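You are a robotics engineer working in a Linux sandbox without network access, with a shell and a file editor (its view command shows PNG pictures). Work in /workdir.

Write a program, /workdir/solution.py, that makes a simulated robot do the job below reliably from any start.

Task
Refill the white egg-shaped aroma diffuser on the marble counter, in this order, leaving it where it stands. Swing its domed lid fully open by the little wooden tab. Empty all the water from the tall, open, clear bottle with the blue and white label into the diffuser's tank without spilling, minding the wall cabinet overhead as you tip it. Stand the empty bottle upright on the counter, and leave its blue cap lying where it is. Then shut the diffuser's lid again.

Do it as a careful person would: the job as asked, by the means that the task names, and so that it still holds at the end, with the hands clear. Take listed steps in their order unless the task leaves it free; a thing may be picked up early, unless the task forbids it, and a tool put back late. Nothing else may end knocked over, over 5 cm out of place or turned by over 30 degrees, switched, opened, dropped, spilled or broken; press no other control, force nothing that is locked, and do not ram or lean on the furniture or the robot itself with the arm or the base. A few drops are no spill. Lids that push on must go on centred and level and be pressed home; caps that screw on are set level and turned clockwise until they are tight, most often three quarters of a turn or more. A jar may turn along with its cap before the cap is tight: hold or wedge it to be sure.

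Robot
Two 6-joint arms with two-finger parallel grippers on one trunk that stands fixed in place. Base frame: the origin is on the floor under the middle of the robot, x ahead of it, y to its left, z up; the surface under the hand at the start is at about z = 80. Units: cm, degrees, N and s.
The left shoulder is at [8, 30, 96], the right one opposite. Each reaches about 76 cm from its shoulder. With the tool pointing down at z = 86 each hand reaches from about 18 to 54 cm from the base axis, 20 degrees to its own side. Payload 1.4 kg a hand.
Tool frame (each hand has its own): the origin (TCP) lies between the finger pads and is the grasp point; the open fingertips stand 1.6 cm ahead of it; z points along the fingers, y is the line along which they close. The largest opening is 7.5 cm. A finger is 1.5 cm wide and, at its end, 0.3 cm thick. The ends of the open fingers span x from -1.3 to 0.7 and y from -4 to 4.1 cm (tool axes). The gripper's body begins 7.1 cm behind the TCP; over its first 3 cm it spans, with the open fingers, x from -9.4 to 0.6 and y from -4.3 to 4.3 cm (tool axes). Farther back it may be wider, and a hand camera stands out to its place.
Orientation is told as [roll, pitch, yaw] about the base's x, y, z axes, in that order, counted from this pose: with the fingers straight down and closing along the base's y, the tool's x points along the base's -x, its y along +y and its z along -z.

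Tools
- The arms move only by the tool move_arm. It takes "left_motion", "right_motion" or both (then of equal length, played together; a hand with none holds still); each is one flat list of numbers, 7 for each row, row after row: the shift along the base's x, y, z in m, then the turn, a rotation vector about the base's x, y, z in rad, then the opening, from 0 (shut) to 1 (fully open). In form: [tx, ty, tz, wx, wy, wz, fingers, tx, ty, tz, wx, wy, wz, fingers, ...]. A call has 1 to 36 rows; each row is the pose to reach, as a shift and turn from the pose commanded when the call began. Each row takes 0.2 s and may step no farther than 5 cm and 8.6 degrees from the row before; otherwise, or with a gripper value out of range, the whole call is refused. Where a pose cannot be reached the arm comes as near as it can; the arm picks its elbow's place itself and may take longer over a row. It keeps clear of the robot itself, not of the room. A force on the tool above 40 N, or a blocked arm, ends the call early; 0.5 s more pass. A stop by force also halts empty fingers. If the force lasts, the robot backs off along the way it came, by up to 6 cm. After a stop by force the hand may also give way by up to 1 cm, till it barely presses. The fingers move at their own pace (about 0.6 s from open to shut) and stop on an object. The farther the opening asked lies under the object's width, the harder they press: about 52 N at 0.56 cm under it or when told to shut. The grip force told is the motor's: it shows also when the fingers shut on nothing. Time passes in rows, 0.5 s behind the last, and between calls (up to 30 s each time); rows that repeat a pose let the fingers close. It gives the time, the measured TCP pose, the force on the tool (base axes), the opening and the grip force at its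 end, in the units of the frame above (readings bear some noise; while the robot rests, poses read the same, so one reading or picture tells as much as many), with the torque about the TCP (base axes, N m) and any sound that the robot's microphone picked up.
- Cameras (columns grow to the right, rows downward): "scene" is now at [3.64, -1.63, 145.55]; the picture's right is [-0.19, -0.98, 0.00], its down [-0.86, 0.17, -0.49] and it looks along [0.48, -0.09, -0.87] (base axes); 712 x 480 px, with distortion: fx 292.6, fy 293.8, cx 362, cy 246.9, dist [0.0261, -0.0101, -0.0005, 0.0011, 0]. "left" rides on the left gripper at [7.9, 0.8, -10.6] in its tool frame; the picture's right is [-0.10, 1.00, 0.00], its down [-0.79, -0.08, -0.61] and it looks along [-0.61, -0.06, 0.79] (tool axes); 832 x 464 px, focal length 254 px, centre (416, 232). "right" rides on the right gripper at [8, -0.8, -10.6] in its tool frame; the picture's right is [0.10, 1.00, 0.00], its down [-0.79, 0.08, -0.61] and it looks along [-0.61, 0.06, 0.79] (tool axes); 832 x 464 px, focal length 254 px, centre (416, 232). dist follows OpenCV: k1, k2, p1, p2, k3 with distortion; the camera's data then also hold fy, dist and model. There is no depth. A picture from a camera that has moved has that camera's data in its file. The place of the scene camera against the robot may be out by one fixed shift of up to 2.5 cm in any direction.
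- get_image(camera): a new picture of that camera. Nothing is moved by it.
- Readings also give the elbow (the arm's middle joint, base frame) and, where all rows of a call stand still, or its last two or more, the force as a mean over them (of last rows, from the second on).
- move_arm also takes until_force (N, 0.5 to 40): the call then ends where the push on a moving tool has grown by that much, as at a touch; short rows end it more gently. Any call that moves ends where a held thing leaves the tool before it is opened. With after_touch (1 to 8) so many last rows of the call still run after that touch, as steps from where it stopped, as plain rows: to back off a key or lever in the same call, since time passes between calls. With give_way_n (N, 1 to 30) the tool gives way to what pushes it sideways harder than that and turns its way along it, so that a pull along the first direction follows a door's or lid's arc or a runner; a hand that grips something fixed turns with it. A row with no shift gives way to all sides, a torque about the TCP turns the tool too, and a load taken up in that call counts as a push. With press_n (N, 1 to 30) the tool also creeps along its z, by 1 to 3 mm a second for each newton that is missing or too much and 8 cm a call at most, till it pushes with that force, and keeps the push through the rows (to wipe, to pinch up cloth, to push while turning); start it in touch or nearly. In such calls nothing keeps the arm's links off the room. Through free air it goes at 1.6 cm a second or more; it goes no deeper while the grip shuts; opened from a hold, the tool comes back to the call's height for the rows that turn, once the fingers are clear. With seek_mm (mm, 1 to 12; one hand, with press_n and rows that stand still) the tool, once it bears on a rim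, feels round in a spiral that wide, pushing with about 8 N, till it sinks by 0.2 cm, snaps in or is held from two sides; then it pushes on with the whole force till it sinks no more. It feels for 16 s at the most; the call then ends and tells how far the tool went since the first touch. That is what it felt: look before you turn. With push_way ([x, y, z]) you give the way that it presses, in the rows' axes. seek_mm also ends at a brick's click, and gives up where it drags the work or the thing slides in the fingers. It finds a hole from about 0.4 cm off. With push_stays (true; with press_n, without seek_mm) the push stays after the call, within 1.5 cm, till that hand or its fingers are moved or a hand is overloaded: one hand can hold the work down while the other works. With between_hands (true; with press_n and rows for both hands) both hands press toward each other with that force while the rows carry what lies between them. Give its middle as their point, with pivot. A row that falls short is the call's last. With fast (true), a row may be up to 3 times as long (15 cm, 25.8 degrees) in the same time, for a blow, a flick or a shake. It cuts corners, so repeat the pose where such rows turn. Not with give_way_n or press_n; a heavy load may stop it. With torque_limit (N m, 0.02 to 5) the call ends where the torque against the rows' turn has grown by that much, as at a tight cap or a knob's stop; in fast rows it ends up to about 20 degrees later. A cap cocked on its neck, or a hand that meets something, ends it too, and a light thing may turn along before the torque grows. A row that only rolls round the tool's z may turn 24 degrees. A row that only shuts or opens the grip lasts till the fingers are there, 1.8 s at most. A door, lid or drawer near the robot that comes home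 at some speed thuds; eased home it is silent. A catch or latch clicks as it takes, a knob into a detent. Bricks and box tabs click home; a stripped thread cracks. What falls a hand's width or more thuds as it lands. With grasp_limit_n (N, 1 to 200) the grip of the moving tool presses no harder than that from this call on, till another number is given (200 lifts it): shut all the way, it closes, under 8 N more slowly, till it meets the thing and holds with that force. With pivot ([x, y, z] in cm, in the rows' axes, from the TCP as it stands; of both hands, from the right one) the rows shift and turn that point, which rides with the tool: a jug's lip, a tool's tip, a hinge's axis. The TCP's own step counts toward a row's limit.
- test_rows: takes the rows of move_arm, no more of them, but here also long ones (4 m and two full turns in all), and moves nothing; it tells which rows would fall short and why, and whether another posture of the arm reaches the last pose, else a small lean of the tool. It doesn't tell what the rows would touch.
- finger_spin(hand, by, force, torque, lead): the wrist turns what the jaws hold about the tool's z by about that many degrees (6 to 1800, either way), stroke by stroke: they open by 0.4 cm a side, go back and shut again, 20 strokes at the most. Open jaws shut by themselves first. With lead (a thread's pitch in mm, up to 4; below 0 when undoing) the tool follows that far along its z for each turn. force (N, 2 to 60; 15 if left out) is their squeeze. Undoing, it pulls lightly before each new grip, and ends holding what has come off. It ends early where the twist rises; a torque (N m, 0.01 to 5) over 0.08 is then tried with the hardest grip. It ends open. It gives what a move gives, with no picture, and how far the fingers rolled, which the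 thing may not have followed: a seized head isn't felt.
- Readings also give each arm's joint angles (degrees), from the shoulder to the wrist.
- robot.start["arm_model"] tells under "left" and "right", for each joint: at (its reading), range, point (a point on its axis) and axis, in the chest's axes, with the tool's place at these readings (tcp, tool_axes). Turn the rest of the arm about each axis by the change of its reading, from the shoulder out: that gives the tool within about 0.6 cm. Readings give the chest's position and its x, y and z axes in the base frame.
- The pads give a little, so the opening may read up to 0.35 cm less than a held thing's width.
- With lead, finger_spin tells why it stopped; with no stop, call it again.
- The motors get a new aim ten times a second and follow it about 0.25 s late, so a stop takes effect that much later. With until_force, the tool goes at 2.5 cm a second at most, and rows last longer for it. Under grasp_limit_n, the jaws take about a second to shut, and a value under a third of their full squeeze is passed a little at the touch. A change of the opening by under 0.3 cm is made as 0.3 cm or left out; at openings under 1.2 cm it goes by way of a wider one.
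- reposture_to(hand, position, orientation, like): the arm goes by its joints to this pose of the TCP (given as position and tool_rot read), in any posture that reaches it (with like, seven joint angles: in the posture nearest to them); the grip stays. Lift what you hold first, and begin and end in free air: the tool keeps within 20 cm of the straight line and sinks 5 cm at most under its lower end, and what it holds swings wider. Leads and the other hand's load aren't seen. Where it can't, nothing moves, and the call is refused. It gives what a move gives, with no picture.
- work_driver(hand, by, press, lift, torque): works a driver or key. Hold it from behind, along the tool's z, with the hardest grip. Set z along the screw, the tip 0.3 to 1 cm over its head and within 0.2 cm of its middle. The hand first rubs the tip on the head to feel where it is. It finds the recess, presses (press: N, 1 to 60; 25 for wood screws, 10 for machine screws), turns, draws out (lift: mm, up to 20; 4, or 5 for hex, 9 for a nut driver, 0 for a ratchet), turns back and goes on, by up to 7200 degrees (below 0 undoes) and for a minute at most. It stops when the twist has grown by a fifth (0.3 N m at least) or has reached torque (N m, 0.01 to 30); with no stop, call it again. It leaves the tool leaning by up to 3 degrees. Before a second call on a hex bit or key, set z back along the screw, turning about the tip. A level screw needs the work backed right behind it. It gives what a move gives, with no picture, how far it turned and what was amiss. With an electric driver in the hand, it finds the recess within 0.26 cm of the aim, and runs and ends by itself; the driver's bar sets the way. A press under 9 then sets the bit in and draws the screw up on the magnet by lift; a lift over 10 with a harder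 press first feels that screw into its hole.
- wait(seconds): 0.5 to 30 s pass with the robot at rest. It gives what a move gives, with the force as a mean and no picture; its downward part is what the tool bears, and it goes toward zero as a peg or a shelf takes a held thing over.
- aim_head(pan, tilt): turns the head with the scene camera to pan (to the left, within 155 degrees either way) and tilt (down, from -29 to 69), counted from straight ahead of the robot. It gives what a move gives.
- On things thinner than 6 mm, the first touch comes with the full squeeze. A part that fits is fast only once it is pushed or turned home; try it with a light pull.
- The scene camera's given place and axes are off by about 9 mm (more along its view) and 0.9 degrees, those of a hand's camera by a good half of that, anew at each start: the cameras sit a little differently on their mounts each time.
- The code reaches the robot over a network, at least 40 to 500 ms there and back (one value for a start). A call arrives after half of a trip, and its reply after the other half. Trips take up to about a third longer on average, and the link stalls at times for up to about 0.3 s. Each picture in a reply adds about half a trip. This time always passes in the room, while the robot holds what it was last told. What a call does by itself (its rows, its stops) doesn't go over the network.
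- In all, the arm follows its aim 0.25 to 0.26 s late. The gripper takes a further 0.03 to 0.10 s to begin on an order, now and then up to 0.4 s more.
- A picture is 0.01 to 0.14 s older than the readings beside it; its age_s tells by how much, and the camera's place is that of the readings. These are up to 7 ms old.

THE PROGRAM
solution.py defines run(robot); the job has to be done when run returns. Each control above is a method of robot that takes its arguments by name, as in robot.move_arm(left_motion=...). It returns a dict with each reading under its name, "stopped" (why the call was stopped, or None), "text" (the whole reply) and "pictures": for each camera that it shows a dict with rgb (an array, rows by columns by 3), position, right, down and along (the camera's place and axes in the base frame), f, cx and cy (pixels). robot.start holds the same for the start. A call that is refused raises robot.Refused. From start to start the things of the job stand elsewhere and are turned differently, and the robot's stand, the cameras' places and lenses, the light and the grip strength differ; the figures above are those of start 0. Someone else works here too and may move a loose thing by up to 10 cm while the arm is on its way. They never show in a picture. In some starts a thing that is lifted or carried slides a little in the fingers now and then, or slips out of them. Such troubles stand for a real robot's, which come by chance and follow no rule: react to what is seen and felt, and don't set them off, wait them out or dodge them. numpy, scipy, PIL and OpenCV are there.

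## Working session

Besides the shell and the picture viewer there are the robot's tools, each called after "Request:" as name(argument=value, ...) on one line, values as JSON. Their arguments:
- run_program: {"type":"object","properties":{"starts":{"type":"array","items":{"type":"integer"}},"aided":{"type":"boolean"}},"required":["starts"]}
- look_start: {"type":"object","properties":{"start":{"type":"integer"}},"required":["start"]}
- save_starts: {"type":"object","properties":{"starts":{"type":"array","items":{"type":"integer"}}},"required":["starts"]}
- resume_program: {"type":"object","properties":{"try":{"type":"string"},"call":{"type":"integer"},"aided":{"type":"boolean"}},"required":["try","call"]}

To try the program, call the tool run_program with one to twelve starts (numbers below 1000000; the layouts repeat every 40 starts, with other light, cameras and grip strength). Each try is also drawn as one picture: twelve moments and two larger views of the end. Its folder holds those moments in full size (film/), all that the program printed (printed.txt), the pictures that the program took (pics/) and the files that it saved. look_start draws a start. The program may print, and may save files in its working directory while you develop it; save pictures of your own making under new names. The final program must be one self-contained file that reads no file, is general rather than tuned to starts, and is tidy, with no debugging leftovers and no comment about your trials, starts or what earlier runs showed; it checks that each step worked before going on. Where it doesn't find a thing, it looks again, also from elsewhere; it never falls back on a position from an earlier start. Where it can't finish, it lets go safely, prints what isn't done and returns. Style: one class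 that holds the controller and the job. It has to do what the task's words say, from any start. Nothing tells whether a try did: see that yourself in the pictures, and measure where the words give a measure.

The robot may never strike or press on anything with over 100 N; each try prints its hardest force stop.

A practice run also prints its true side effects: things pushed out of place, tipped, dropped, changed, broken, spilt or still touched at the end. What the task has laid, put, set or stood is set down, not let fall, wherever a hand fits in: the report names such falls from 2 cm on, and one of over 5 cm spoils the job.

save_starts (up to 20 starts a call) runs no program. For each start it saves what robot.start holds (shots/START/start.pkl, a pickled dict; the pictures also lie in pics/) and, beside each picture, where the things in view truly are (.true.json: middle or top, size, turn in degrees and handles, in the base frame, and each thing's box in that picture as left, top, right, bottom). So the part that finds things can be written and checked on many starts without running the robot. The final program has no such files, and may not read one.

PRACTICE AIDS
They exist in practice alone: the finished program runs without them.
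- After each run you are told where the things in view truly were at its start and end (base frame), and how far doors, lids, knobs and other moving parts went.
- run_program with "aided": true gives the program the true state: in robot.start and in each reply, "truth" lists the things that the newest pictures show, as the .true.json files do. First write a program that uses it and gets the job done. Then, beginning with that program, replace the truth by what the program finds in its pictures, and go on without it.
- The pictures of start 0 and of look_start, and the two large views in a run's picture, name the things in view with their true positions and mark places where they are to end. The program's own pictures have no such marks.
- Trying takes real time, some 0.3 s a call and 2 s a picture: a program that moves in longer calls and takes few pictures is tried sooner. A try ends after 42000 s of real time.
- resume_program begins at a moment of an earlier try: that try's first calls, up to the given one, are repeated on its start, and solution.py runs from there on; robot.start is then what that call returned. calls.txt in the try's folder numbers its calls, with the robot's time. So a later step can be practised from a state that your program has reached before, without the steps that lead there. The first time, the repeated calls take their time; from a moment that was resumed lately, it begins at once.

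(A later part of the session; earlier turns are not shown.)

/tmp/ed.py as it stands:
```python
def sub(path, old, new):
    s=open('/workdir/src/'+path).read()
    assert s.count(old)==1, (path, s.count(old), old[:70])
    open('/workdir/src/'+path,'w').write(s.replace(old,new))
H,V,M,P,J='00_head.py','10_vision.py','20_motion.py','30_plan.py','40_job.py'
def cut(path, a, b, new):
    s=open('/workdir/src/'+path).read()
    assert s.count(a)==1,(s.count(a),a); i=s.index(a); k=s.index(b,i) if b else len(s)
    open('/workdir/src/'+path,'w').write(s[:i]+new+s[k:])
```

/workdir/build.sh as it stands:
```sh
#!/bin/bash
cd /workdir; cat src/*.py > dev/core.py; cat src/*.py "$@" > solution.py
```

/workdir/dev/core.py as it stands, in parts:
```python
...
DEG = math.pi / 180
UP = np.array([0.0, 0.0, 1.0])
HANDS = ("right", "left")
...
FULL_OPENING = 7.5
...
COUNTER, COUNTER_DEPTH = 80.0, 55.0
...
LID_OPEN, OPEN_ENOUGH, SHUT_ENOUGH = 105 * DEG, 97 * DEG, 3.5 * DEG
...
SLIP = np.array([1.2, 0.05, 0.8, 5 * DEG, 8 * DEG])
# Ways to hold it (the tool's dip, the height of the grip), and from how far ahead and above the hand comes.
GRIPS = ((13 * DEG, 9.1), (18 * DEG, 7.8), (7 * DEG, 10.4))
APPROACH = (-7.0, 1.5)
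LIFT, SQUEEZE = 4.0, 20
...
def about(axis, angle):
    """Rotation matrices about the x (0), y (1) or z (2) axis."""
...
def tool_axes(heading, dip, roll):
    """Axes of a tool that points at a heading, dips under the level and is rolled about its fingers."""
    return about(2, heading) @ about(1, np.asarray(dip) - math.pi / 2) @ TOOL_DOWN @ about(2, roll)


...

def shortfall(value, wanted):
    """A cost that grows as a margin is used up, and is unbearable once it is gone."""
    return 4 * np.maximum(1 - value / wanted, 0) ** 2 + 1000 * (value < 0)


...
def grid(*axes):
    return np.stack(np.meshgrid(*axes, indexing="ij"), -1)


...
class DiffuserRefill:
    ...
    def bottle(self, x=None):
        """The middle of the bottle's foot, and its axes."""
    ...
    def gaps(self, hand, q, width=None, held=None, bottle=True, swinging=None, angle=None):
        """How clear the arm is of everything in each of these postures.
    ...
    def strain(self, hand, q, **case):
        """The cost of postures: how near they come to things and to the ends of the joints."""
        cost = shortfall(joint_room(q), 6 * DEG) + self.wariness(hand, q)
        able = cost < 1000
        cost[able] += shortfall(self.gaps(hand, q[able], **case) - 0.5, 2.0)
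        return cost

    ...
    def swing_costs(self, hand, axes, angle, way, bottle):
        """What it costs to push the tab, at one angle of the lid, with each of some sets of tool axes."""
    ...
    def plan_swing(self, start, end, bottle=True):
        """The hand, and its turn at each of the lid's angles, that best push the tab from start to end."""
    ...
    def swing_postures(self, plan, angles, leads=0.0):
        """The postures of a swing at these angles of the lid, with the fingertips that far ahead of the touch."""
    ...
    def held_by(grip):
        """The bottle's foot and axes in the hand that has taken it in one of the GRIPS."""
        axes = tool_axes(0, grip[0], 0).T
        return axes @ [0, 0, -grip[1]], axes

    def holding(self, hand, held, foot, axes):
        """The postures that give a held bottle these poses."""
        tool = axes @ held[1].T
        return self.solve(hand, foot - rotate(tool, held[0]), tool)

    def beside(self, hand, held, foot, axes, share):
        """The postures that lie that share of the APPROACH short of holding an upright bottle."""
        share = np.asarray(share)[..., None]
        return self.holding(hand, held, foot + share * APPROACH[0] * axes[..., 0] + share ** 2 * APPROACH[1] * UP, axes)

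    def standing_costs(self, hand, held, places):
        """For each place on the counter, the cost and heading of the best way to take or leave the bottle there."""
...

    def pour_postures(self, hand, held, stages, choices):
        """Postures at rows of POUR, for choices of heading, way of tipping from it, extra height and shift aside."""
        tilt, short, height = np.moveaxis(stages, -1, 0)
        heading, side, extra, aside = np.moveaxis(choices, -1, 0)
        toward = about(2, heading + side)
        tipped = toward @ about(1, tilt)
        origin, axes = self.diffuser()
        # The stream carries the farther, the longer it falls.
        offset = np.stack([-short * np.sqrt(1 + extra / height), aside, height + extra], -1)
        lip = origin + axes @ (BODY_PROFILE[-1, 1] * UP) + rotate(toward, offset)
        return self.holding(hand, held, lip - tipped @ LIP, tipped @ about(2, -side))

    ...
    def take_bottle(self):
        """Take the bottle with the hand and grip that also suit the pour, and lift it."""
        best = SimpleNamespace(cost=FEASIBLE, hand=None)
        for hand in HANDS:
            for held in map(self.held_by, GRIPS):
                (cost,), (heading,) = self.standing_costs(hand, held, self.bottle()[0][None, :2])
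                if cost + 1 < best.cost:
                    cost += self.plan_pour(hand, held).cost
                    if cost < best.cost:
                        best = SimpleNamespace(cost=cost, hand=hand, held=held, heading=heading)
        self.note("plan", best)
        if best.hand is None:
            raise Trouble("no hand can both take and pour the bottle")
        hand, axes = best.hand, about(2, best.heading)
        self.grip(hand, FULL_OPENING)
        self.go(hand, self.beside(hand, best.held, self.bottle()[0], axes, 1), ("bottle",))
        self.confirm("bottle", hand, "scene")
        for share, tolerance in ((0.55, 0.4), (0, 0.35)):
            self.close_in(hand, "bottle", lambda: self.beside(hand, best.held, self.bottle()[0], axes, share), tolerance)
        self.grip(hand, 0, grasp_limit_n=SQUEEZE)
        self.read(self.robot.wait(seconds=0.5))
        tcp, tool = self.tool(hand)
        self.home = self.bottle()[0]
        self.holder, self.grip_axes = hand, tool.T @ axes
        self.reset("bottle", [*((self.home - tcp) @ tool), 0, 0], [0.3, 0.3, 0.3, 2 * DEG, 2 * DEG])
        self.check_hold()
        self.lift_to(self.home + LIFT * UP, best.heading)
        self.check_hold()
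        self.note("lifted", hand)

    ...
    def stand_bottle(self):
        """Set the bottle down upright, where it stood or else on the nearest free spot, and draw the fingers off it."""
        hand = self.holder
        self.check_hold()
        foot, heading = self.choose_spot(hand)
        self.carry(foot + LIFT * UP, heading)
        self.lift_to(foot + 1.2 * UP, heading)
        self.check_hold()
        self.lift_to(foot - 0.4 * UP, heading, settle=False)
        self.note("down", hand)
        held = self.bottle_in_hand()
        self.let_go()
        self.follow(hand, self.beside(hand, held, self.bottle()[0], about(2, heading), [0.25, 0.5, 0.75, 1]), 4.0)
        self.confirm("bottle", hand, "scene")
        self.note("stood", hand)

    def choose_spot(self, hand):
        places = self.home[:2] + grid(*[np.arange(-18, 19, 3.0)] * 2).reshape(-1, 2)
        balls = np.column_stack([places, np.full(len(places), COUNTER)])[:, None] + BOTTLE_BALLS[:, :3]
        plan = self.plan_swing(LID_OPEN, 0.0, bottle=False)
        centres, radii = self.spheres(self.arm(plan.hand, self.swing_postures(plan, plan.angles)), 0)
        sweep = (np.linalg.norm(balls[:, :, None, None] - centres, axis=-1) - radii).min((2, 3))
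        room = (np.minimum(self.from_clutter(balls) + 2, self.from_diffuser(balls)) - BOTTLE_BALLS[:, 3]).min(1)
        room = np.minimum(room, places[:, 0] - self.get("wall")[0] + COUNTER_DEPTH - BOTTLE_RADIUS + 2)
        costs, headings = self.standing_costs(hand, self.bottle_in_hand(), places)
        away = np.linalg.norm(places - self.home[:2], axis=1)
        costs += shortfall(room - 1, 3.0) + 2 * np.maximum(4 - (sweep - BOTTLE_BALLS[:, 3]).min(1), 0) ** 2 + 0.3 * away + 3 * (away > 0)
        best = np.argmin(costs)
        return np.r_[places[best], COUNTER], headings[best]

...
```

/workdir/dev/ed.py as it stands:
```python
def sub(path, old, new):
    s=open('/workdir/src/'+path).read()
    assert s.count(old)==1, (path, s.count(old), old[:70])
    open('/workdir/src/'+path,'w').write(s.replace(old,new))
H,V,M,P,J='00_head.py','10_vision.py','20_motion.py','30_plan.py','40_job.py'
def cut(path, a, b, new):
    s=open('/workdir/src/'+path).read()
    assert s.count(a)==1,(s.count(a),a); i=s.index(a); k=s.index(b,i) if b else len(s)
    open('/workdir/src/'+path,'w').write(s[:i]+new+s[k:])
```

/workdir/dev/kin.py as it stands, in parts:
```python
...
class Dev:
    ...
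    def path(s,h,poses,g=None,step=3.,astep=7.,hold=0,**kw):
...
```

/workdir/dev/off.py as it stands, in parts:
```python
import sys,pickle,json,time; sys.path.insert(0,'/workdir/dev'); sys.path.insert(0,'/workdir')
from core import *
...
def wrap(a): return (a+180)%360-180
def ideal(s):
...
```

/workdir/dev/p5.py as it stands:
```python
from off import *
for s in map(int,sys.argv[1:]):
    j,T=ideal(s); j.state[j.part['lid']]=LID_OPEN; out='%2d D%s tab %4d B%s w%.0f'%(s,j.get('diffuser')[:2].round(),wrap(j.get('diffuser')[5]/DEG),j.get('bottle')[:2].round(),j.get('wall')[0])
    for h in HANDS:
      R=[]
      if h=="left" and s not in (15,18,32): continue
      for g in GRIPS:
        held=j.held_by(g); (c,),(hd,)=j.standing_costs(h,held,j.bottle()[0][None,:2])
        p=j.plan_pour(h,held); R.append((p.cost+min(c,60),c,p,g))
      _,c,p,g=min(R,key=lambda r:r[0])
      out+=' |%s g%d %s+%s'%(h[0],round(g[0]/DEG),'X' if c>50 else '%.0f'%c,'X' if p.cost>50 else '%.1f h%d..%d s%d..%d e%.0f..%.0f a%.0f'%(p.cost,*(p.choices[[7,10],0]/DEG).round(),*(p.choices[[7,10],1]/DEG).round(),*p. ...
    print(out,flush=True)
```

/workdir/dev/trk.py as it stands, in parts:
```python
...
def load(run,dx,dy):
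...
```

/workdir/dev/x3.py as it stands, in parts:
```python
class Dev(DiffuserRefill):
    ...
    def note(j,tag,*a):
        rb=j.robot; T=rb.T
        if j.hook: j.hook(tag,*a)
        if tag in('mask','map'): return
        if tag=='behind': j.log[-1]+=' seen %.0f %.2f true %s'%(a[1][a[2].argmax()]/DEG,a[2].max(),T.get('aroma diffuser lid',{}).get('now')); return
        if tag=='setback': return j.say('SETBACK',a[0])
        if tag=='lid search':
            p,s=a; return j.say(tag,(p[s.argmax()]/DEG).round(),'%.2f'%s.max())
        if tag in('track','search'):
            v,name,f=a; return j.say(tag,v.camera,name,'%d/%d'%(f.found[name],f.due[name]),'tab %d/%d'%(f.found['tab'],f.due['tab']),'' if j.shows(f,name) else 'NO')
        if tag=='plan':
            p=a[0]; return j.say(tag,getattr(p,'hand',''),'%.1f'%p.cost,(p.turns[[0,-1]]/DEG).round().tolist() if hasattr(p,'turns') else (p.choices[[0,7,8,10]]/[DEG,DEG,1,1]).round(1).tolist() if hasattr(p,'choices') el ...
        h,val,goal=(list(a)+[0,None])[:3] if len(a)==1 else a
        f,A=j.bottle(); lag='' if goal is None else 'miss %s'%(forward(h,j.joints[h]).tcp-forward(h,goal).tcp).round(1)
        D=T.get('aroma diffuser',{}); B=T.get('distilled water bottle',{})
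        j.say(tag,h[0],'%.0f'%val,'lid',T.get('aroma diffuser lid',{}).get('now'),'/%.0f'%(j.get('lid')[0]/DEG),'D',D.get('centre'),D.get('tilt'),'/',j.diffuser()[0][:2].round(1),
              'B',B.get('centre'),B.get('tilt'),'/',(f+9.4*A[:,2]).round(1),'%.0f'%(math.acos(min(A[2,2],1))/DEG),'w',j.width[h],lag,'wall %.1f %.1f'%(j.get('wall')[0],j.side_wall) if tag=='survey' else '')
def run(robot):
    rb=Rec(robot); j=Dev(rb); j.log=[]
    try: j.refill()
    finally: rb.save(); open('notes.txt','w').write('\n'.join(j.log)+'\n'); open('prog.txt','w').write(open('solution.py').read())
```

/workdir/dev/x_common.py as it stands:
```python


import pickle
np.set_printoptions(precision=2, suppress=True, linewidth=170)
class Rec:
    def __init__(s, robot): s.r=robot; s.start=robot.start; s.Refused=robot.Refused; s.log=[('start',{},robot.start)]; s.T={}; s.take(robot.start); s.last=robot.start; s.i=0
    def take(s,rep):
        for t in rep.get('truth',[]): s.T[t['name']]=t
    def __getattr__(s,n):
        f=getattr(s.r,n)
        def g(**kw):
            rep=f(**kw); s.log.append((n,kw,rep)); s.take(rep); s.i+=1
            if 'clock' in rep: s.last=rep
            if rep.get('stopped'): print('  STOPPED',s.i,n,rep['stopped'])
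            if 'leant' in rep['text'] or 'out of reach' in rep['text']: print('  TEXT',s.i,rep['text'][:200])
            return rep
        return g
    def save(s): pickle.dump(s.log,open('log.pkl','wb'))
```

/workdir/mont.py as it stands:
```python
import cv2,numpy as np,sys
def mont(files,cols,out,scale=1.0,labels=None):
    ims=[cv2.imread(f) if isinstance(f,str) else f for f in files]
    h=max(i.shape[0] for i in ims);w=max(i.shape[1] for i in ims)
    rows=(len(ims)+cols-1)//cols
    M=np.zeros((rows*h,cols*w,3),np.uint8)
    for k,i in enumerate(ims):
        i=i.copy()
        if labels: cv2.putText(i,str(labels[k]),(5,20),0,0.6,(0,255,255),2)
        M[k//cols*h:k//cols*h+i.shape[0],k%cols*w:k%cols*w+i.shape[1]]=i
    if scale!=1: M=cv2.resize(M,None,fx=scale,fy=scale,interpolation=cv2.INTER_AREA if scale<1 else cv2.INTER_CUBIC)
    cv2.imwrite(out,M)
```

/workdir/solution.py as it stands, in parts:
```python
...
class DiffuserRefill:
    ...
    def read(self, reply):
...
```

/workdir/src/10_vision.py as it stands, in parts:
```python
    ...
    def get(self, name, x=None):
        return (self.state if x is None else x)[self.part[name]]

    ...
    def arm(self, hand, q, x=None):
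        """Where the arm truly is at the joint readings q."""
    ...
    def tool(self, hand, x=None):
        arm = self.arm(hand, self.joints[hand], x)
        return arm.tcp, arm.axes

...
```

```bash
cd /workdir && cat > dev/a1.py <<'E'
from off import *
import core
for s in (15,18,32,33,1,11):
    j,T=ideal(s); j.state[j.part['lid']]=LID_OPEN
    for ap in ((-7,1.5),(-6,3),(-5.5,3),(-5.5,4.5),(-5,4),(-5,6)):
        core.APPROACH=ap
        print(s,j.bottle()[0][:2],ap,[('%.1f %d'%(c[0],h[0]/DEG)) for c,h in (j.standing_costs('right',j.held_by(g),j.bottle()[0][None,:2]) for g in GRIPS)])
E
./build.sh dev/x_common.py dev/x3.py; python3 dev/a1.py; python3 dev/why.py
```

```text
15 [35.  -7.3] (-7, 1.5) ['1015.6 68', '1008.0 100', '2013.2 -12']
15 [35.  -7.3] (-6, 3) ['1014.0 59', '1007.2 100', '1009.8 -12']
15 [35.  -7.3] (-5.5, 3) ['1010.9 100', '1007.3 100', '1012.7 12']
15 [35.  -7.3] (-5.5, 4.5) ['9.7 59', '1005.7 59', '1017.9 4']
15 [35.  -7.3] (-5, 4) ['9.8 59', '1005.8 59', '1018.5 4']
15 [35.  -7.3] (-5, 6) ['6.8 59', '5.8 52', '10.2 12']
18 [ 36.2 -10.8] (-7, 1.5) ['1006.6 84', '2.1 92', '1010.2 -20']
18 [ 36.2 -10.8] (-6, 3) ['3.9 92', '1.8 92', '1009.8 -20']
18 [ 36.2 -10.8] (-5.5, 3) ['2.3 92', '1.8 92', '1009.5 -20']
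18 [ 36.2 -10.8] (-5.5, 4.5) ['2.3 92', '1.7 92', '1009.4 -20']
18 [ 36.2 -10.8] (-5, 4) ['2.3 92', '1.7 92', '1007.8 -12']
18 [ 36.2 -10.8] (-5, 6) ['2.0 -28', '1.7 92', '3.4 -12']
32 [34.  -7.8] (-7, 1.5) ['1013.8 68', '1009.9 68', '1019.2 76']
32 [34.  -7.8] (-6, 3) ['1011.4 68', '1008.6 68', '2016.1 -12']
32 [34.  -7.8] (-5.5, 3) ['1011.3 68', '1008.8 68', '2014.0 -12']
32 [34.  -7.8] (-5.5, 4.5) ['1009.9 68', '6.5 59', '1016.3 68']
32 [34.  -7.8] (-5, 4) ['1010.4 68', '6.4 59', '1016.9 68']
32 [34.  -7.8] (-5, 6) ['1009.5 68', '3.9 59', '1013.7 68']
33 [ 39.6 -14.1] (-7, 1.5) ['1.3 59', '1.7 59', '1.7 59']
33 [ 39.6 -14.1] (-6, 3) ['1.1 59', '1.4 52', '1.2 59']
33 [ 39.6 -14.1] (-5.5, 3) ['1.1 59', '1.3 52', '1.2 59']
33 [ 39.6 -14.1] (-5.5, 4.5) ['1.1 59', '1.2 52', '1.2 59']
33 [ 39.6 -14.1] (-5, 4) ['1.1 59', '1.2 52', '1.2 59']
33 [ 39.6 -14.1] (-5, 6) ['1.0 52', '1.2 52', '1.2 59']
1 [ 47.4 -13.7] (-7, 1.5) ['1.0 4', '1.4 12', '1.1 4']
1 [ 47.4 -13.7] (-6, 3) ['0.7 20', '1.0 20', '0.8 36']
1 [ 47.4 -13.7] (-5.5, 3) ['0.7 20', '1.0 20', '0.8 12']
1 [ 47.4 -13.7] (-5.5, 4.5) ['0.7 20', '1.0 20', '0.7 20']
1 [ 47.4 -13.7] (-5, 4) ['0.7 20', '1.0 20', '0.7 20']
1 [ 47.4 -13.7] (-5, 6) ['0.7 20', '1.0 20', '0.7 20']
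11 [36.1 -1. ] (-7, 1.5) ['1.4 84', '1.8 84', '1.5 84']
11 [36.1 -1. ] (-6, 3) ['1.2 84', '1.5 84', '1.3 84']
11 [36.1 -1. ] (-5.5, 3) ['1.2 84', '1.5 84', '1.3 84']
11 [36.1 -1. ] (-5.5, 4.5) ['1.2 84', '1.4 84', '1.3 84']
11 [36.1 -1. ] (-5, 4) ['1.0 36', '1.4 84', '1.3 84']
11 [36.1 -1. ] (-5, 6) ['0.7 36', '1.0 36', '0.9 28']
18 -28 ['1.5 counter/34 j5:11', '1.9 slab/34 j5:10', '-1.2 slab/34 j6:4']
18 -16 ['1.5 counter/34 j5:18', '0.6 slab/34 j5:14', '-2.8 slab/34 j5:11']
18 -4 ['1.5 counter/34 j3:13', '-0.1 slab/34 j3:10', '-3.6 slab/34 j3:11']
18 8 ['1.5 counter/34 j3:6', '0.1 slab/34 j3:1', '-3.4 slab/34 j3:-2']
18 20 ['1.5 counter/34 j3:2', '-0.6 shoulder/45 j3:-4', '-2.4 slab/34 j3:-9']
18 32 ['1.5 counter/34 j3:1', '-1.3 shoulder/45 j3:-7', '-3.7 shoulder/40 j3:-12']
18 44 ['1.5 counter/34 j3:2', '-0.1 shoulder/45 j3:-5', '-1.8 shoulder/40 j3:-10']
18 56 ['0.5 clutter/34 j3:6', '1.9 counter/34 j3:1', '1.2 shoulder/45 j3:-2']
18 68 ['-0.2 clutter/34 j3:12', '1.9 counter/34 j3:9', '3.0 counter/34 j3:10']
15 -28 ['1.5 counter/34 j5:10', '0.7 slab/34 j6:10', '-2.4 slab/34 j6:-6']
15 -16 ['1.5 counter/34 j5:14', '-0.6 slab/34 j5:11', '-4.0 slab/34 j5:10']
15 -4 ['1.5 counter/34 j3:19', '-1.3 slab/34 j3:18', '-4.3 slab/34 j5:14']
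15 8 ['1.5 counter/34 j3:11', '-1.1 slab/34 j3:7', '-4.3 slab/34 j3:5']
15 20 ['1.5 counter/34 j3:6', '-0.3 slab/34 j3:-0', '-3.6 slab/34 j3:-4']
15 32 ['1.5 counter/34 j3:3', '-0.4 shoulder/45 j3:-4', '-2.7 shoulder/40 j3:-9']
15 44 ['1.5 counter/34 j3:3', '-0.3 shoulder/45 j3:-4', '-2.5 shoulder/40 j3:-9']
15 56 ['1.3 clutter/34 j3:6', '1.6 shoulder/45 j3:-0', '0.2 shoulder/45 j3:-5']
15 68 ['-1.1 clutter/34 j3:11', '1.4 clutter/34 j3:7', '3.0 counter/34 j3:5']
['-0.2 clutter/28 j3:17', '0.8 clutter/28 j3:10', '0.8 diffuser/14 j3:24']
100 94.02552932460084
95 2.5580424979757024
```

```bash
cd /workdir && cat > dev/a2.py <<'E'
from off import *
from why import why
j,T=ideal(13); print(j.get('diffuser')[:2],wrap(j.get('diffuser')[5]/DEG),j.get('bottle')[:2],j.get('wall'),j.side_wall,{k:v['centre'] for k,v in T.items()})
p=j.plan_swing(LID_OPEN,0,False); print(p.hand,(p.turns/DEG).round())
Q=j.swing_postures(p,p.angles); print((Q/DEG).round()[:3]); a=j.arm('right',Q[0]); print(a.tcp,a.knuckle,a.wrist,a.elbow)
choices=np.radians(grid(np.arange(-100,101,4),np.arange(-30,91,4),np.arange(-180,180,8))).reshape(-1,3)
for h in HANDS:
    c=j.swing_costs(h,tool_axes(*choices.T),LID_OPEN,-1,False); o=np.argsort(c)[:10]; print(h,(c<50).sum(),[(int(c[k]),(choices[k]/DEG).round().tolist()) for k in o])
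E
python3 dev/a2.py
```

```text
[ 72.9 -20.5] 146.0 [ 44.2 -17.1] [80.] -54.0 {'aroma diffuser lid': [72.8, -20.4, 92.0], 'distilled water bottle': [44.2, -17.1, 89.4], 'aroma diffuser': [72.9, -20.5, 85.5], 'distilled water bottle cap': [33.0, -20.0, 80.8], 'body lotion bottle': [50.0, -46.5, 88.7], 'hair dryer': [58.5, 41.5, 83.4], 'straightener arm': [45.2, 6.5, 85.1], 'pegs drawer': [47.0, -31.5, 63.9], 'heat mat': [47.0, 6.5, 80.2], 'hair straightener': [47.3, 6.5, 82.1], 'face cloths drawer': [47.0, 18.5, 63.9], 'hair dryer cord': [68.2, 37.1, 82.2], 'make-up brush': [64.8, -46.7, 87.4], 'straightener key': [58.0, 6.5, 84.1], 'hair spray can': [70.0, -33.5, 89.8], 'brush pot': [66.0, -45.5, 84.8]}
right [[  8.   8.   0.]
 [  8.  16. -12.]
 [ 16.  16. -12.]
 [ 24.  24. -12.]
 [ 24.  24. -12.]
 [ 24.  24. -12.]
 [ 24.  24. -12.]
 [ 24.  24. -12.]
 [ 24.  24. -12.]
 [ 24.  24. -12.]
 [ 24.  24. -12.]]
[[  1.  63.  41.  -6.  83.  -1.]
 [  3.  63.  34.  10.  86. -13.]
 [  3.  55.  48.   4.  77. -16.]]
[ 79.71 -26.37 100.28] [ 64.02 -28.58 106.95] [ 56.69 -28.76 107.99] [ 31.48 -29.38 108.05]
right 0 [(1005, [4.0, -2.0, -116.0]), (1005, [8.0, 2.0, -116.0]), (1005, [12.0, 2.0, -116.0]), (1005, [28.0, 2.0, 116.0]), (1005, [8.0, 6.0, -116.0]), (1005, [40.0, -2.0, -4.0]), (1006, [4.0, -6.0, -116.0]), (1006, [-4.0, -14.0, -76.0]), (1006, [4.0, -18.0, -92.0]), (1006, [28.0, -22.0, 36.0])]
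left 0 [(2000, [-100.0, -30.0, -180.0]), (2000, [-100.0, -30.0, -172.0]), (2000, [-100.0, -30.0, -164.0]), (2000, [-100.0, -30.0, -156.0]), (2000, [-100.0, -30.0, -148.0]), (2000, [-100.0, -30.0, -140.0]), (2000, [-100.0, -30.0, -132.0]), (2000, [-100.0, -30.0, -124.0]), (2000, [-100.0, -30.0, -116.0]), (2000, [-100.0, -30.0, -108.0])]
```

View /workdir/shots/13/pics/000_scene.png

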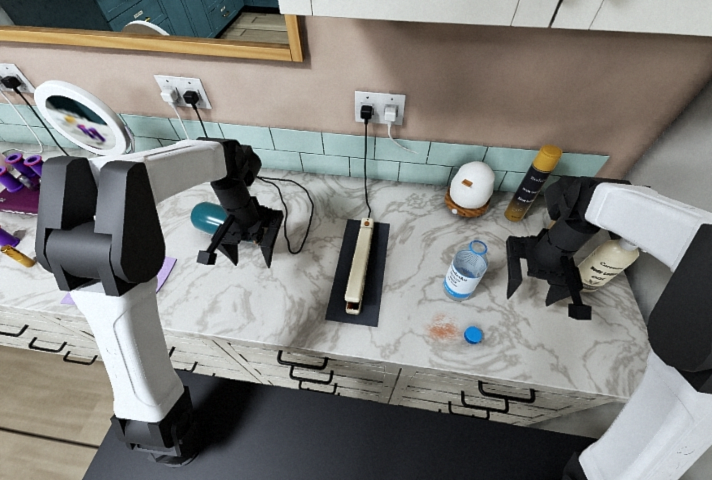

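```bash
cd /workdir && cat > /tmp/e.py <<'E'
import sys; sys.path.insert(0,'/workdir/dev')
from ed import *
sub(H,'''def shortfall(value, wanted):
    """A cost that grows as a margin is used up, and is unbearable once it is gone."""
    return 4 * np.maximum(1 - value / wanted, 0) ** 2 + 1000 * (value < 0)''','''def shortfall(value, wanted, leeway=0.0):
    """A cost that grows as a margin is used up, and is unbearable once its leeway is gone too."""
    return 4 * np.maximum(1 - value / wanted, 0) ** 2 + 120 * np.maximum(-value / wanted, 0) + 1000 * (value < -leeway)''')
sub(P,"shortfall(self.gaps(hand, q[able], **case) - 0.5, 2.0)","shortfall(self.gaps(hand, q[able], **case) - 0.5, 2.0, 1.6)")
sub(H,"APPROACH = (-7.0, 1.5)","APPROACHES = ((7.0, 1.5), (5.0, 6.0))")
sub(H,"and from how far ahead and above the hand comes.","and from how far behind and above the hand may come.")
cut(P,"    def beside(self","    def pour_postures",'''    def beside(self, hand, held, foot, approach, share):
        """The postures that lie that share of an approach (heading, length, rise) short of holding an upright bottle."""
        share, axes = np.asarray(share)[..., None], about(2, approach[..., 0])
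        shift = share ** 2 * approach[..., 2:] * UP - share * approach[..., 1:2] * axes[..., 0]
        return self.holding(hand, held, foot + shift, axes)

    def standing_costs(self, hand, held, places):
        """For each place on the counter, the cost and approach of the best way to take or leave the bottle there."""
        approaches = np.array([[heading * DEG, *way] for heading in range(-100, 101, 8) for way in APPROACHES])
        feet = np.column_stack([places, np.full(len(places), COUNTER)])[:, None]
        cost = sum(self.strain(hand, self.beside(hand, held, feet + lift * UP, approaches, share), width=FULL_OPENING, bottle=False)
                   for share, lift in ((0, 0), (0.5, 0), (1, 0), (0, LIFT)))
        cost += 0.5 * (self.beside(hand, held, feet, approaches, 0)[..., 4] - math.pi / 2) ** 2 + 0.7 * approaches[:, 2]
        return cost.min(1), approaches[cost.argmin(1)]

''')
sub(J,"(cost,), (heading,) = self.standing_costs","(cost,), (approach,) = self.standing_costs")
sub(J,"held=held, heading=heading)","held=held, approach=approach)")
sub(J,"hand, axes = best.hand, about(2, best.heading)","hand, (heading, length, _) = best.hand, best.approach")
sub(J,"self.beside(hand, best.held, self.bottle()[0], axes, 1)","self.beside(hand, best.held, self.bottle()[0], best.approach, 1)")
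sub(J,"((0.55, 0.4), (0, 0.35))","((3.9 / length, 0.4), (0, 0.35))")
sub(J,"self.beside(hand, best.held, self.bottle()[0], axes, share)","self.beside(hand, best.held, self.bottle()[0], best.approach, share)")
sub(J,"hand, tool.T @ axes","hand, tool.T @ about(2, heading)")
sub(J,"self.home + LIFT * UP, best.heading)","self.home + LIFT * UP, heading)")
sub(J,"        foot, heading = self.choose_spot(hand)\n","        foot, approach = self.choose_spot(hand)\n        heading = approach[0]\n")
sub(J,"self.beside(hand, held, self.bottle()[0], about(2, heading), [0.25","self.beside(hand, held, self.bottle()[0], approach, [0.25")
sub(J,"costs, headings = self.standing_costs","costs, approaches = self.standing_costs")
sub(J,"COUNTER], headings[best]","COUNTER], approaches[best]")
E
python3 /tmp/e.py; sed -i 's/round(p.heading\/DEG))/(p.approach\/[DEG,1,1]).round(1).tolist())/' dev/x3.py; ./build.sh dev/x_common.py dev/x3.py; (python3 dev/p5.py 15 18 32 & python3 dev/p5.py 13 1 33 22 ; wait)
```

```text
13 D[ 73. -20.] tab  146 B[ 44. -17.] w80 |r g7 2+1.2 h-20..-20 s-50..-50 e2..1 a0
15 D[ 69. -20.] tab   98 B[35. -7.] w80 |r g18 10+1.8 h-10..-10 s-50..-50 e3..4 a0 |l g7 2+X
 1 D[ 69. -16.] tab   66 B[ 47. -14.] w75 |r g18 2+2.7 h-19..-10 s-53..-50 e3..6 a1
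18 D[72. -6.] tab  -88 B[ 36. -11.] w80 |r g13 6+2.3 h34..50 s59..50 e2..0 a2 |l g7 2+X
33 D[ 63. -10.] tab   13 B[ 40. -14.] w75 |r g18 3+4.5 h-48..-40 s-42..-30 e4..1 a2
32 D[ 60. -16.] tab -180 B[34. -8.] w80 |r g18 8+1.2 h40..40 s40..40 e2..0 a0 |l g7 2+1.6 h-30..-30 s60..60 e3..2 a1
22 D[ 65. -13.] tab  165 B[ 38. -12.] w80 |r g13 3+1.2 h-12..-20 s-40..-40 e2..0 a0
```

```bash
cd /workdir && ls runs/021_start22 runs/021_start22/pics | head -30; du -sh runs/021_start22/*; df -h . | tail -1; cat dev/im.py dev/n.py dev/rep.py dev/pv.py; head -5 runs/021_start22/calls.txt
```

```text
runs/021_start22:
calls.txt
film
film.png
log.pkl
notes.txt
pics
printed.txt
prog.txt
solution.py

runs/021_start22/pics:
000_left.json
000_left.png
000_right.json
000_right.png
000_scene.json
000_scene.png
002_scene.json
002_scene.png
012_scene.json
012_scene.png
013_right.json
013_right.png
014_left.json
014_left.png
017_right.json
017_right.png
023_right.json
023_right.png
4.0K	runs/021_start22/calls.txt
3.3M	runs/021_start22/film
1.6M	runs/021_start22/film.png
49M	runs/021_start22/log.pkl
12K	runs/021_start22/notes.txt
22M	runs/021_start22/pics
4.0K	runs/021_start22/printed.txt
80K	runs/021_start22/prog.txt
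80K	runs/021_start22/solution.py
/dev/vda        252G  2.1G   80G   3% /
"im.py scale run:call,call ... : logged pictures"
import sys,pickle,cv2,numpy as np; sys.path.insert(0,'/workdir'); from mont import mont
ims=[];lab=[]
for a in sys.argv[2:]:
    run,cs=a.split(':'); L=pickle.load(open(f'/workdir/runs/{run}/log.pkl','rb'))
    for c in map(int,cs.split(',')):
        while L[c][0]!='get_image': c+=1
        ims.append(np.ascontiguousarray(list(L[c][2]['pictures'].values())[0]['rgb'][...,::-1])); lab.append('%s %d %s'%(run,c,L[c][1]['camera']))
mont([((i/255.)**0.8*255).astype('uint8') for i in ims],2,'/workdir/v/a.png',float(sys.argv[1]),lab)
"short form of a run's notes: n.py run [from to] [all]"
import sys,re
run=sys.argv[1]; a,b=(int(sys.argv[2]),int(sys.argv[3])) if len(sys.argv)>3 else (0,9999); last={}
for l in open(f'/workdir/runs/{run}/notes.txt'):
    m=re.match(r'\[(\d+)\]',l)
    if not m or not a<=int(m[1])<=b: continue
    if 'all' not in sys.argv and re.match(r'\[\d+\] (track|lid search)',l) and 'NO' not in l: continue
    l=l.strip()
    for key,pat in (('D',r' D \[.*?\] \S+ / \[.*?\]'),('B',r' B \[.*?\] \S+ / \[.*?\] \d+'),('w',r' w \S+')):
        m=re.search(pat,l)
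        if m:
            if last.get(key)==m[0]: l=l.replace(m[0],'')
            last[key]=m[0]
    print(re.sub(r' +',' ',l).replace('[ ','[').replace(' ]',']').replace(',',''))
"replay a run's log through the solution.py that made it (or the present one)"
import sys,pickle,importlib.util,numpy as np,cv2
sys.path.insert(0,'/workdir'); from mont import mont
np.set_printoptions(precision=2,suppress=True,linewidth=170)
class End(Exception): pass
class Fake:
    Refused=type('Refused',(Exception,),{})
    def __init__(s,run,upto=1e9): s.L=pickle.load(open(f'/workdir/runs/{run}/log.pkl','rb')); s.start=s.L[0][2]; s.i=0; s.upto=upto; s.T={}; s.take(s.start); s.hook=None
    def take(s,rep):
        for t in rep.get('truth',[]): s.T[t['name']]=t
    def save(s): pass
    def __getattr__(s,n):
        def g(**kw):
            if s.hook: s.hook(s.i,n,kw)
            s.i+=1
            if s.i>=min(len(s.L),s.upto+1): raise End
            m,k,r=s.L[s.i]
            if m!=n: print('DIVERGED at',s.i,m,n); raise End
            s.take(r); return r
        return g
def load(path='/workdir/solution.py'):
    sp=importlib.util.spec_from_file_location('sol',path); m=importlib.util.module_from_spec(sp); sp.loader.exec_module(m); return m
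def overlay(j,v,r,sc=1):
    im=cv2.resize(np.ascontiguousarray(v.picture['rgb'][...,::-1]),None,fx=sc,fy=sc,interpolation=cv2.INTER_CUBIC)
    for u,g in zip(j.drawn(v,r.model,r.state),r.good): cv2.circle(im,tuple(((u+.5)*sc-.5).round().astype(int).tolist()),1,(0,255,0) if g else (0,0,255),-1)
    return im
"hand camera: after the lift, at the end of the pour, and after righting"
import sys,pickle,re,cv2,numpy as np; sys.path.insert(0,'/workdir'); from mont import mont
ims=[];lab=[]
for run in sys.argv[1:]:
    L=pickle.load(open(f'/workdir/runs/{run}/log.pkl','rb')); N=open(f'/workdir/runs/{run}/notes.txt').read()
    m=re.findall(r'\[(\d+)\] pour (.) 1\d\d',N)[-1]; a=int(re.findall(r'\[(\d+)\] lifted',N)[-1])
    I=[a]+[k for k in range(int(m[0]),len(L)) if L[k][0]=='get_image' and L[k][1]['camera'][0]==m[1]][:2]
    for i in I: ims.append(np.ascontiguousarray(list(L[i][2]['pictures'].values())[0]['rgb'][:,150:690,::-1])); lab.append(run+' %d'%i)
mont([((i/255.)**0.8*255).astype('uint8') for i in ims],3,'/workdir/v/a.png',0.85,lab)
1 1.2 s aim_head
2 1.4 s get_image
3 3.8 s move_arm
4 5.7 s move_arm
5 7.6 s move_arm
```

```bash
cd /workdir && cat > dev/lg.py <<'E'
import pickle,cv2,numpy as np
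def log(run):
    L=pickle.load(open(f'/workdir/runs/{run}/log.pkl','rb'))
    for i,(n,k,r) in enumerate(L):
        for c,p in r.get('pictures',{}).items():
            if 'rgb' not in p: p['rgb']=np.ascontiguousarray(cv2.imread(f'/workdir/runs/{run}/pics/{i:03d}_{c}.png')[...,::-1])
    return L
E
python3 - <<'E'
import pickle,cv2,numpy as np,re
L=pickle.load(open('runs/021_start22/log.pkl','rb'))
for i in (2,12,13,23):
    c,p=list(L[i][2]['pictures'].items())[0]; print(i,c,np.abs(cv2.imread(f'runs/021_start22/pics/{i:03d}_{c}.png')[...,::-1].astype(int)-p['rgb']).max())
for f in ('im','rep','pv'):
    s=open(f'dev/{f}.py').read().replace("pickle.load(open(f'/workdir/runs/{run}/log.pkl','rb'))","log(run)").replace("from mont import mont","from mont import mont; from lg import log"); open(f'dev/{f}.py','w').write(s)
s=open('dev/x_common.py').read()
s=s.replace("def save(s): pickle.dump(s.log,open('log.pkl','wb'))","def save(s): pickle.dump([(n,k,dict(r,pictures={c:{a:b for a,b in p.items() if a!='rgb'} for c,p in (r.get('pictures') or {}).items()})) for n,k,r in s.log],open('log.pkl','wb'))")
open('dev/x_common.py','w').write(s)
s=open('dev/x3.py').read().replace("; open('prog.txt','w').write(open('solution.py').read())","")
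open('dev/x3.py','w').write(s)
E
./build.sh dev/x_common.py dev/x3.py; python3 -m pyflakes solution.py 2>&1 | head; python3 -c "import solution"
```

```text
2 scene 0
python3.13: No module named pyflakes
[ WARN:0@0.101] global loadsave.cpp:275 findDecoder imread_('runs/021_start22/pics/012_left.png'): can't open/read file: check file path/integrity
Traceback (most recent call last):
  File "<stdin>", line 4, in <module>
TypeError: 'NoneType' object is not subscriptable
```

```bash
cd /workdir && python3 - <<'E'
import pickle
L=pickle.load(open('runs/021_start22/log.pkl','rb'))
print([(i,n,k.get('camera')) for i,(n,k,r) in enumerate(L[:20])])
E
head -20 runs/021_start22/calls.txt | tr '\n' ';'; ls runs/021_start22/pics/*.png | wc -l
```

```text
[(0, 'start', None), (1, 'aim_head', None), (2, 'get_image', 'scene'), (3, 'move_arm', None), (4, 'move_arm', None), (5, 'move_arm', None), (6, 'move_arm', None), (7, 'move_arm', None), (8, 'move_arm', None), (9, 'aim_head', None), (10, 'get_image', 'scene'), (11, 'get_image', 'right'), (12, 'get_image', 'left'), (13, 'move_arm', None), (14, 'get_image', 'right'), (15, 'move_arm', None), (16, 'move_arm', None), (17, 'move_arm', None), (18, 'move_arm', None), (19, 'get_image', 'right')]
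1 1.2 s aim_head;2 1.4 s get_image;3 3.8 s move_arm;4 5.7 s move_arm;5 7.6 s move_arm;6 9.4 s move_arm;7 12.1 s move_arm;8 14.9 s move_arm;9 16.0 s aim_head;10 16.2 s get_image;11 16.5 s get_image;12 16.7 s get_image;13 30.2 s move_arm;14 30.3 s get_image;15 32.5 s move_arm;16 34.0 s move_arm;17 35.4 s move_arm;18 36.9 s move_arm;19 37.0 s get_image;20 39.0 s move_arm;44
```

```bash
cd /workdir && cat > dev/lg.py <<'E'
import pickle,cv2,glob,numpy as np
def log(run):
    L=pickle.load(open(f'/workdir/runs/{run}/log.pkl','rb')); F=[f for f in sorted(glob.glob(f'/workdir/runs/{run}/pics/*.png')) if '/000_' not in f]
    for i,(n,k,r) in enumerate(L):
        for c,p in r.get('pictures',{}).items():
            f=F.pop(0) if i else f'/workdir/runs/{run}/pics/000_{c}.png'; assert c in f.split('/')[-1]
            if 'rgb' not in p: p['rgb']=np.ascontiguousarray(cv2.imread(f)[...,::-1])
            else: assert (p['rgb']==cv2.imread(f)[...,::-1]).all()
    return L
E
python3 - <<'E'
import sys; sys.path.insert(0,'dev')
from lg import log
print(len(log('021_start22')))
for f in ('im','rep','pv'):
    s=open(f'dev/{f}.py').read().replace("pickle.load(open(f'/workdir/runs/{run}/log.pkl','rb'))","log(run)").replace("from mont import mont","from mont import mont; from lg import log"); open(f'dev/{f}.py','w').write(s)
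s=open('dev/x_common.py').read()
s=s.replace("def save(s): pickle.dump(s.log,open('log.pkl','wb'))","def save(s): pickle.dump([(n,k,dict(r,pictures={c:{a:b for a,b in p.items() if a!='rgb'} for c,p in (r.get('pictures') or {}).items()})) for n,k,r in s.log],open('log.pkl','wb'))")
open('dev/x_common.py','w').write(s)
s=open('dev/x3.py').read().replace("; open('prog.txt','w').write(open('solution.py').read())","")
open('dev/x3.py','w').write(s)
E
./build.sh dev/x_common.py dev/x3.py; python3 -c "import solution"; grep -n "def save" solution.py
```

```text
144
1461:    def save(s): pickle.dump([(n,k,dict(r,pictures={c:{a:b for a,b in p.items() if a!='rgb'} for c,p in (r.get('pictures') or {}).items()})) for n,k,r in s.log],open('log.pkl','wb'))
```

Request:
run_program(starts=[1,11,12,13,15,18,19,24,25,27,33,38], aided=true)

```text
start 1: the program ran to its end; ended at 469 s after 307 calls; force stops 0; side effects: none; picture: runs/023_start1/film.png
truly, at the start (base frame, cm): aroma diffuser lid middle [68.7, -16.0, 92.0], turned to -0.0 degrees (shut 0.0, open 105.0); distilled water bottle middle [47.4, -13.7, 89.4], turned 29.0 degrees; aroma diffuser middle [68.6, -16.1, 85.5], turned 156.0 degrees; hair dryer middle [53.5, 36.5, 83.4], turned -99.0 degrees; distilled water bottle cap middle [28.0, -25.0, 80.8], turned 90.0 degrees; body lotion bottle middle [45.0, -51.5, 88.7], turned -100.0 degrees; hair dryer cord middle [63.2, 32.1, 82.2]; pegs drawer middle [42.0, -36.5, 63.9], slid to 0.0 (shut 0.0, open 39.0); hair spray can middle [65.0, -38.5, 89.8], turned -95.0 degrees; make-up brush middle [61.0, -47.7, 88.4], turned 85.0 degrees; straightener arm middle [40.2, 1.5, 85.1], turned to 9.0 degrees (shut 0.0, open 9.0); make-up brush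 middle [59.8, -51.7, 87.4], turned -169.0 degrees; hair straightener middle [42.3, 1.5, 82.1], turned -90.0 degrees; hair spray can cap middle [65.0, -38.5, 100.0], turned -95.0 degrees; heat mat middle [42.0, 1.5, 80.2], turned -90.0 degrees; face cloths drawer middle [42.0, 13.5, 63.9], slid to 0.0 (shut 0.0, open 39.0)
truly, at the end (base frame, cm): aroma diffuser lid middle [68.1, -15.9, 92.0], turned to -0.0 degrees (shut 0.0, open 105.0); distilled water bottle middle [47.5, -13.8, 89.4], turned 27.0 degrees; aroma diffuser middle [68.0, -16.0, 85.5], turned 134.0 degrees; distilled water bottle cap middle [28.0, -25.0, 80.8], turned 90.0 degrees; body lotion bottle pump middle [44.2, -51.4, 99.7], slid to -0.0 (shut 0.0, open 1.4); hair dryer middle [53.5, 36.5, 83.4], turned -99.0 degrees; straightener arm middle [40.2, 1.5, 85.1], turned to 9.0 degrees (shut 0.0, open 9.0); body lotion bottle middle [45.0, -51.5, 88.7], turned -100.0 degrees; hair dryer switch middle [55.7, 40.6, 85.1], turned to -0.0 degrees (shut 0.0, open 50.0); hair straightener middle [42.3, 1.5, 82.1], turned -90.0 degrees; heat mat middle [42.0, 1.5, 80.2], turned -90.0 degrees; hair towel middle [30.2, 58.3, 80.3], its own corners [[22.3, 68.6, 80.3], [21.7, 48.9, 80.3], [37.5, 48.2, 80.3], [38.2, 67.8, 80.3]], 100% lying open; hair spray can cap middle [65.0, -38.5, 100.0], turned -95.0 degrees; aroma diffuser cord middle [63.8, -13.0, 91.4]; straightener key middle [53.0, 1.5, 84.1], slid to -0.0 (shut 0.0, open 0.3); make-up brush middle [61.0, -47.7, 88.4], turned 85.0 degrees
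truly, parts that move: aroma diffuser lid turns from 0 (shut) to 105 (open) degrees: -0 at the start, -0 to 105 on the way, -0 at the end; pegs drawer slides from 0 (shut) to 390 (open) mm: 0 at the start, 0 to 0 on the way, 0 at the end; straightener arm turns from 0 (shut) to 9 (open) degrees: 9 at the start, 9 to 9 on the way, 9 at the end; face cloths drawer slides from 0 (shut) to 390 (open) mm: 0 at the start, 0 to 0 on the way, 0 at the end; straightener key slides from 0 (shut) to 3 (open) mm: -0 at the start, -0 to -0 on the way, -0 at the end; body lotion bottle pump slides from 0 (shut) to 14 (open) mm: -0 at the start, -0 to -0 on the way, -0 at the end; hair dryer switch turns from 0 (shut) to 50 (open) degrees: -0 at the start, -0 to -0 on the way, -0 at the end; aroma diffuser key slides from 0 (shut) to 3 (open) mm: -0 at the start, -0 to -0 on the way, -0 at the end
Setback: the right arm was held back on its way.
Setback: the right arm was held back on its way.
Setback: the right arm was held back on its way.
Setback: the right arm was held back on its way.
The diffuser is refilled and shut, and the bottle stands on the counter.

start 11: the program ran to its end; ended at 481 s after 239 calls; force stops 0; side effects: aroma diffuser was pushed out of place; picture: runs/023_start11/film.png
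truly, at the start (base frame, cm): aroma diffuser lid middle [65.9, -13.8, 92.0], turned to -0.0 degrees (shut 0.0, open 105.0); distilled water bottle middle [36.1, -1.0, 89.4], turned 8.0 degrees; aroma diffuser middle [65.8, -13.9, 85.5], turned 126.0 degrees; body lotion bottle middle [45.0, -41.5, 88.7], turned -100.0 degrees; body lotion bottle pump middle [44.2, -41.4, 99.7], slid to -0.0 (shut 0.0, open 1.4); straightener arm middle [40.2, 11.5, 85.1], turned to 9.0 degrees (shut 0.0, open 9.0); hair straightener middle [42.3, 11.5, 82.1], turned -90.0 degrees; distilled water bottle cap middle [28.0, -15.0, 80.8], turned 90.0 degrees; heat mat middle [42.0, 11.5, 80.2], turned -90.0 degrees; hair dryer middle [53.5, 46.5, 83.4], turned -99.0 degrees; make-up brush middle [59.8, -41.7, 87.4], turned -169.0 degrees; straightener key middle [53.0, 11.5, 84.1], slid to -0.0 (shut 0.0, open 0.3); brush pot middle [61.0, -40.5, 84.8], turned 90.0 degrees; pegs drawer middle [42.0, -26.5, 63.9], slid to 0.0 (shut 0.0, open 39.0); hair spray can middle [65.0, -28.5, 89.8], turned -95.0 degrees; face cloths drawer middle [42.0, 23.5, 63.9], slid to 0.0 (shut 0.0, open 39.0)
truly, at the end (base frame, cm): aroma diffuser lid middle [66.7, -19.4, 92.0], turned to -0.0 degrees (shut 0.0, open 105.0); distilled water bottle middle [36.1, -1.0, 89.4], turned 8.0 degrees; aroma diffuser middle [66.6, -19.4, 85.5], turned 71.0 degrees; body lotion bottle pump middle [44.2, -41.4, 99.7], slid to -0.0 (shut 0.0, open 1.4); body lotion bottle middle [45.0, -41.5, 88.7], turned -100.0 degrees; distilled water bottle cap middle [28.0, -15.0, 80.8], turned 90.0 degrees; straightener arm middle [40.2, 11.5, 85.1], turned to 9.0 degrees (shut 0.0, open 9.0); hair straightener middle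 [42.3, 11.5, 82.1], turned -90.0 degrees; heat mat middle [42.0, 11.5, 80.2], turned -90.0 degrees; hair dryer middle [53.5, 46.5, 83.4], turned -99.0 degrees; make-up brush middle [61.0, -37.7, 88.4], turned 85.0 degrees; make-up brush middle [59.8, -41.7, 87.4], turned -169.0 degrees; hair spray can cap middle [65.0, -28.5, 100.0], turned -95.0 degrees; straightener key middle [53.0, 11.5, 84.1], slid to -0.0 (shut 0.0, open 0.3); hair dryer switch middle [55.7, 50.6, 85.1], turned to -0.0 degrees (shut 0.0, open 50.0); brush pot middle [61.0, -40.5, 84.8], turned 90.0 degrees
truly, parts that move: aroma diffuser lid turns from 0 (shut) to 105 (open) degrees: -0 at the start, -0 to 2.7 on the way, -0 at the end; body lotion bottle pump slides from 0 (shut) to 14 (open) mm: -0 at the start, -0 to -0 on the way, -0 at the end; straightener arm turns from 0 (shut) to 9 (open) degrees: 9 at the start, 9 to 9 on the way, 9 at the end; straightener key slides from 0 (shut) to 3 (open) mm: -0 at the start, -0 to -0 on the way, -0 at the end; pegs drawer slides from 0 (shut) to 390 (open) mm: 0 at the start, 0 to 0 on the way, 0 at the end; face cloths drawer slides from 0 (shut) to 390 (open) mm: 0 at the start, 0 to 0 on the way, 0 at the end; hair dryer switch turns from 0 (shut) to 50 (open) degrees: -0 at the start, -0 to -0 on the way, -0 at the end
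Setback: the diffuser is not where it was.
Setback: the left arm was held back on its way.
Setback: the diffuser is not where it was.
Setback: the diffuser is not where it was.
Setback: the diffuser is not where it was.
Setback: no clear way for the right arm.
Setback: the diffuser is not where it was.
Setback: the diffuser is not where it was.
Setback: the diffuser is not where it was.
Setback: the diffuser is not where it was.
Setback: the diffuser is not where it was.
Setback: the diffuser is not where it was.
Not done: the bottle is not emptied.

start 12: the program ran to its end; ended at 488 s after 291 calls; force stops 0; side effects: water bottle tipped; picture: runs/023_start12/film.png
truly, at the start (base frame, cm): aroma diffuser lid middle [58.0, -23.6, 92.0], turned to -0.0 degrees (shut 0.0, open 105.0); distilled water bottle middle [43.3, -18.8, 89.4], turned 66.0 degrees; aroma diffuser middle [57.9, -23.6, 85.5], turned 67.0 degrees; distilled water bottle cap middle [33.0, -20.0, 80.8], turned 90.0 degrees; body lotion bottle middle [50.0, -46.5, 88.7], turned -100.0 degrees; hair dryer middle [58.5, 41.5, 83.4], turned -99.0 degrees; straightener arm middle [45.2, 6.5, 85.1], turned to 9.0 degrees (shut 0.0, open 9.0); pegs drawer middle [47.0, -31.5, 63.9], slid to 0.0 (shut 0.0, open 39.0); heat mat middle [47.0, 6.5, 80.2], turned -90.0 degrees; hair straightener middle [47.3, 6.5, 82.1], turned -90.0 degrees; face cloths drawer middle [47.0, 18.5, 63.9], slid to 0.0 (shut 0.0, open 39.0); make-up brush middle [66.0, -42.7, 88.4], turned 85.0 degrees; make-up brush middle [64.8, -46.7, 87.4], turned -169.0 degrees; straightener key middle [58.0, 6.5, 84.1], slid to -0.0 (shut 0.0, open 0.3); hair dryer cord middle [68.2, 37.1, 82.2];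 hair spray can middle [70.0, -33.5, 89.8], turned -95.0 degrees
truly, at the end (base frame, cm): aroma diffuser lid middle [58.0, -22.5, 92.0], turned to -0.0 degrees (shut 0.0, open 105.0); distilled water bottle middle [40.6, -31.0, 83.4], turned -12.0 degrees; aroma diffuser middle [57.9, -22.5, 85.5], turned 68.0 degrees; distilled water bottle cap middle [33.0, -20.0, 80.8], turned 90.0 degrees; body lotion bottle pump middle [49.2, -46.4, 99.7], slid to -0.0 (shut 0.0, open 1.4); body lotion bottle middle [50.0, -46.5, 88.7], turned -100.0 degrees; straightener arm middle [45.2, 6.5, 85.1], turned to 9.0 degrees (shut 0.0, open 9.0); hair dryer middle [58.5, 41.5, 83.4], turned -99.0 degrees; heat mat middle [47.0, 6.5, 80.2], turned -90.0 degrees; hair straightener middle [47.3, 6.5, 82.1], turned -90.0 degrees; hair towel middle [35.2, 63.3, 80.3], its own corners [[27.3, 73.6, 80.3], [26.7, 53.9, 80.3], [42.5, 53.2, 80.3], [43.2, 72.8, 80.3]], 100% lying open; hair dryer switch middle [60.7, 45.6, 85.1], turned to -0.0 degrees (shut 0.0, open 50.0); make-up brush middle [66.0, -42.7, 88.4], turned 85.0 degrees; make-up brush middle [64.8, -46.7, 87.4], turned -169.0 degrees; hair spray can cap middle [70.0, -33.5, 100.0], turned -95.0 degrees; pegs drawer middle [47.0, -31.5, 63.9], slid to 0.0 (shut 0.0, open 39.0)
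truly, parts that move: aroma diffuser lid turns from 0 (shut) to 105 (open) degrees: -0 at the start, -0 to 0.1 on the way, -0 at the end; straightener arm turns from 0 (shut) to 9 (open) degrees: 9 at the start, 9 to 9 on the way, 9 at the end; pegs drawer slides from 0 (shut) to 390 (open) mm: 0 at the start, 0 to 0 on the way, 0 at the end; face cloths drawer slides from 0 (shut) to 390 (open) mm: 0 at the start, 0 to 0 on the way, 0 at the end; straightener key slides from 0 (shut) to 3 (open) mm: -0 at the start, -0 to -0 on the way, -0 at the end; body lotion bottle pump slides from 0 (shut) to 14 (open) mm: -0 at the start, -0 to -0 on the way, -0 at the end; hair dryer switch turns from 0 (shut) to 50 (open) degrees: -0 at the start, -0 to -0 on the way, -0 at the end; aroma diffuser key slides from 0 (shut) to 3 (open) mm: -0 at the start, -0 to -0 on the way, -0 at the end
Setback: the fingertips came off the tab.
Setback: the fingertips came off the tab.
Setback: the fingertips came off the tab.
Setback: the fingertips came off the tab.
Setback: the fingertips came off the tab.
Setback: the diffuser is not where it was.
Setback: the fingertips came off the tab.
Setback: the diffuser is not where it was.
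Setback: the bottle is not to be seen.
Setback: the bottle is not to be seen.
Setback: the bottle is not where it was.
Setback: the bottle is not to be seen.
Not done: the bottle is not emptied, the lid is not shut.

start 13: the program ran to its end; ended at 516 s after 256 calls; force stops 2, the hardest at 57 N; side effects: something was spilt; picture: runs/023_start13/film.png
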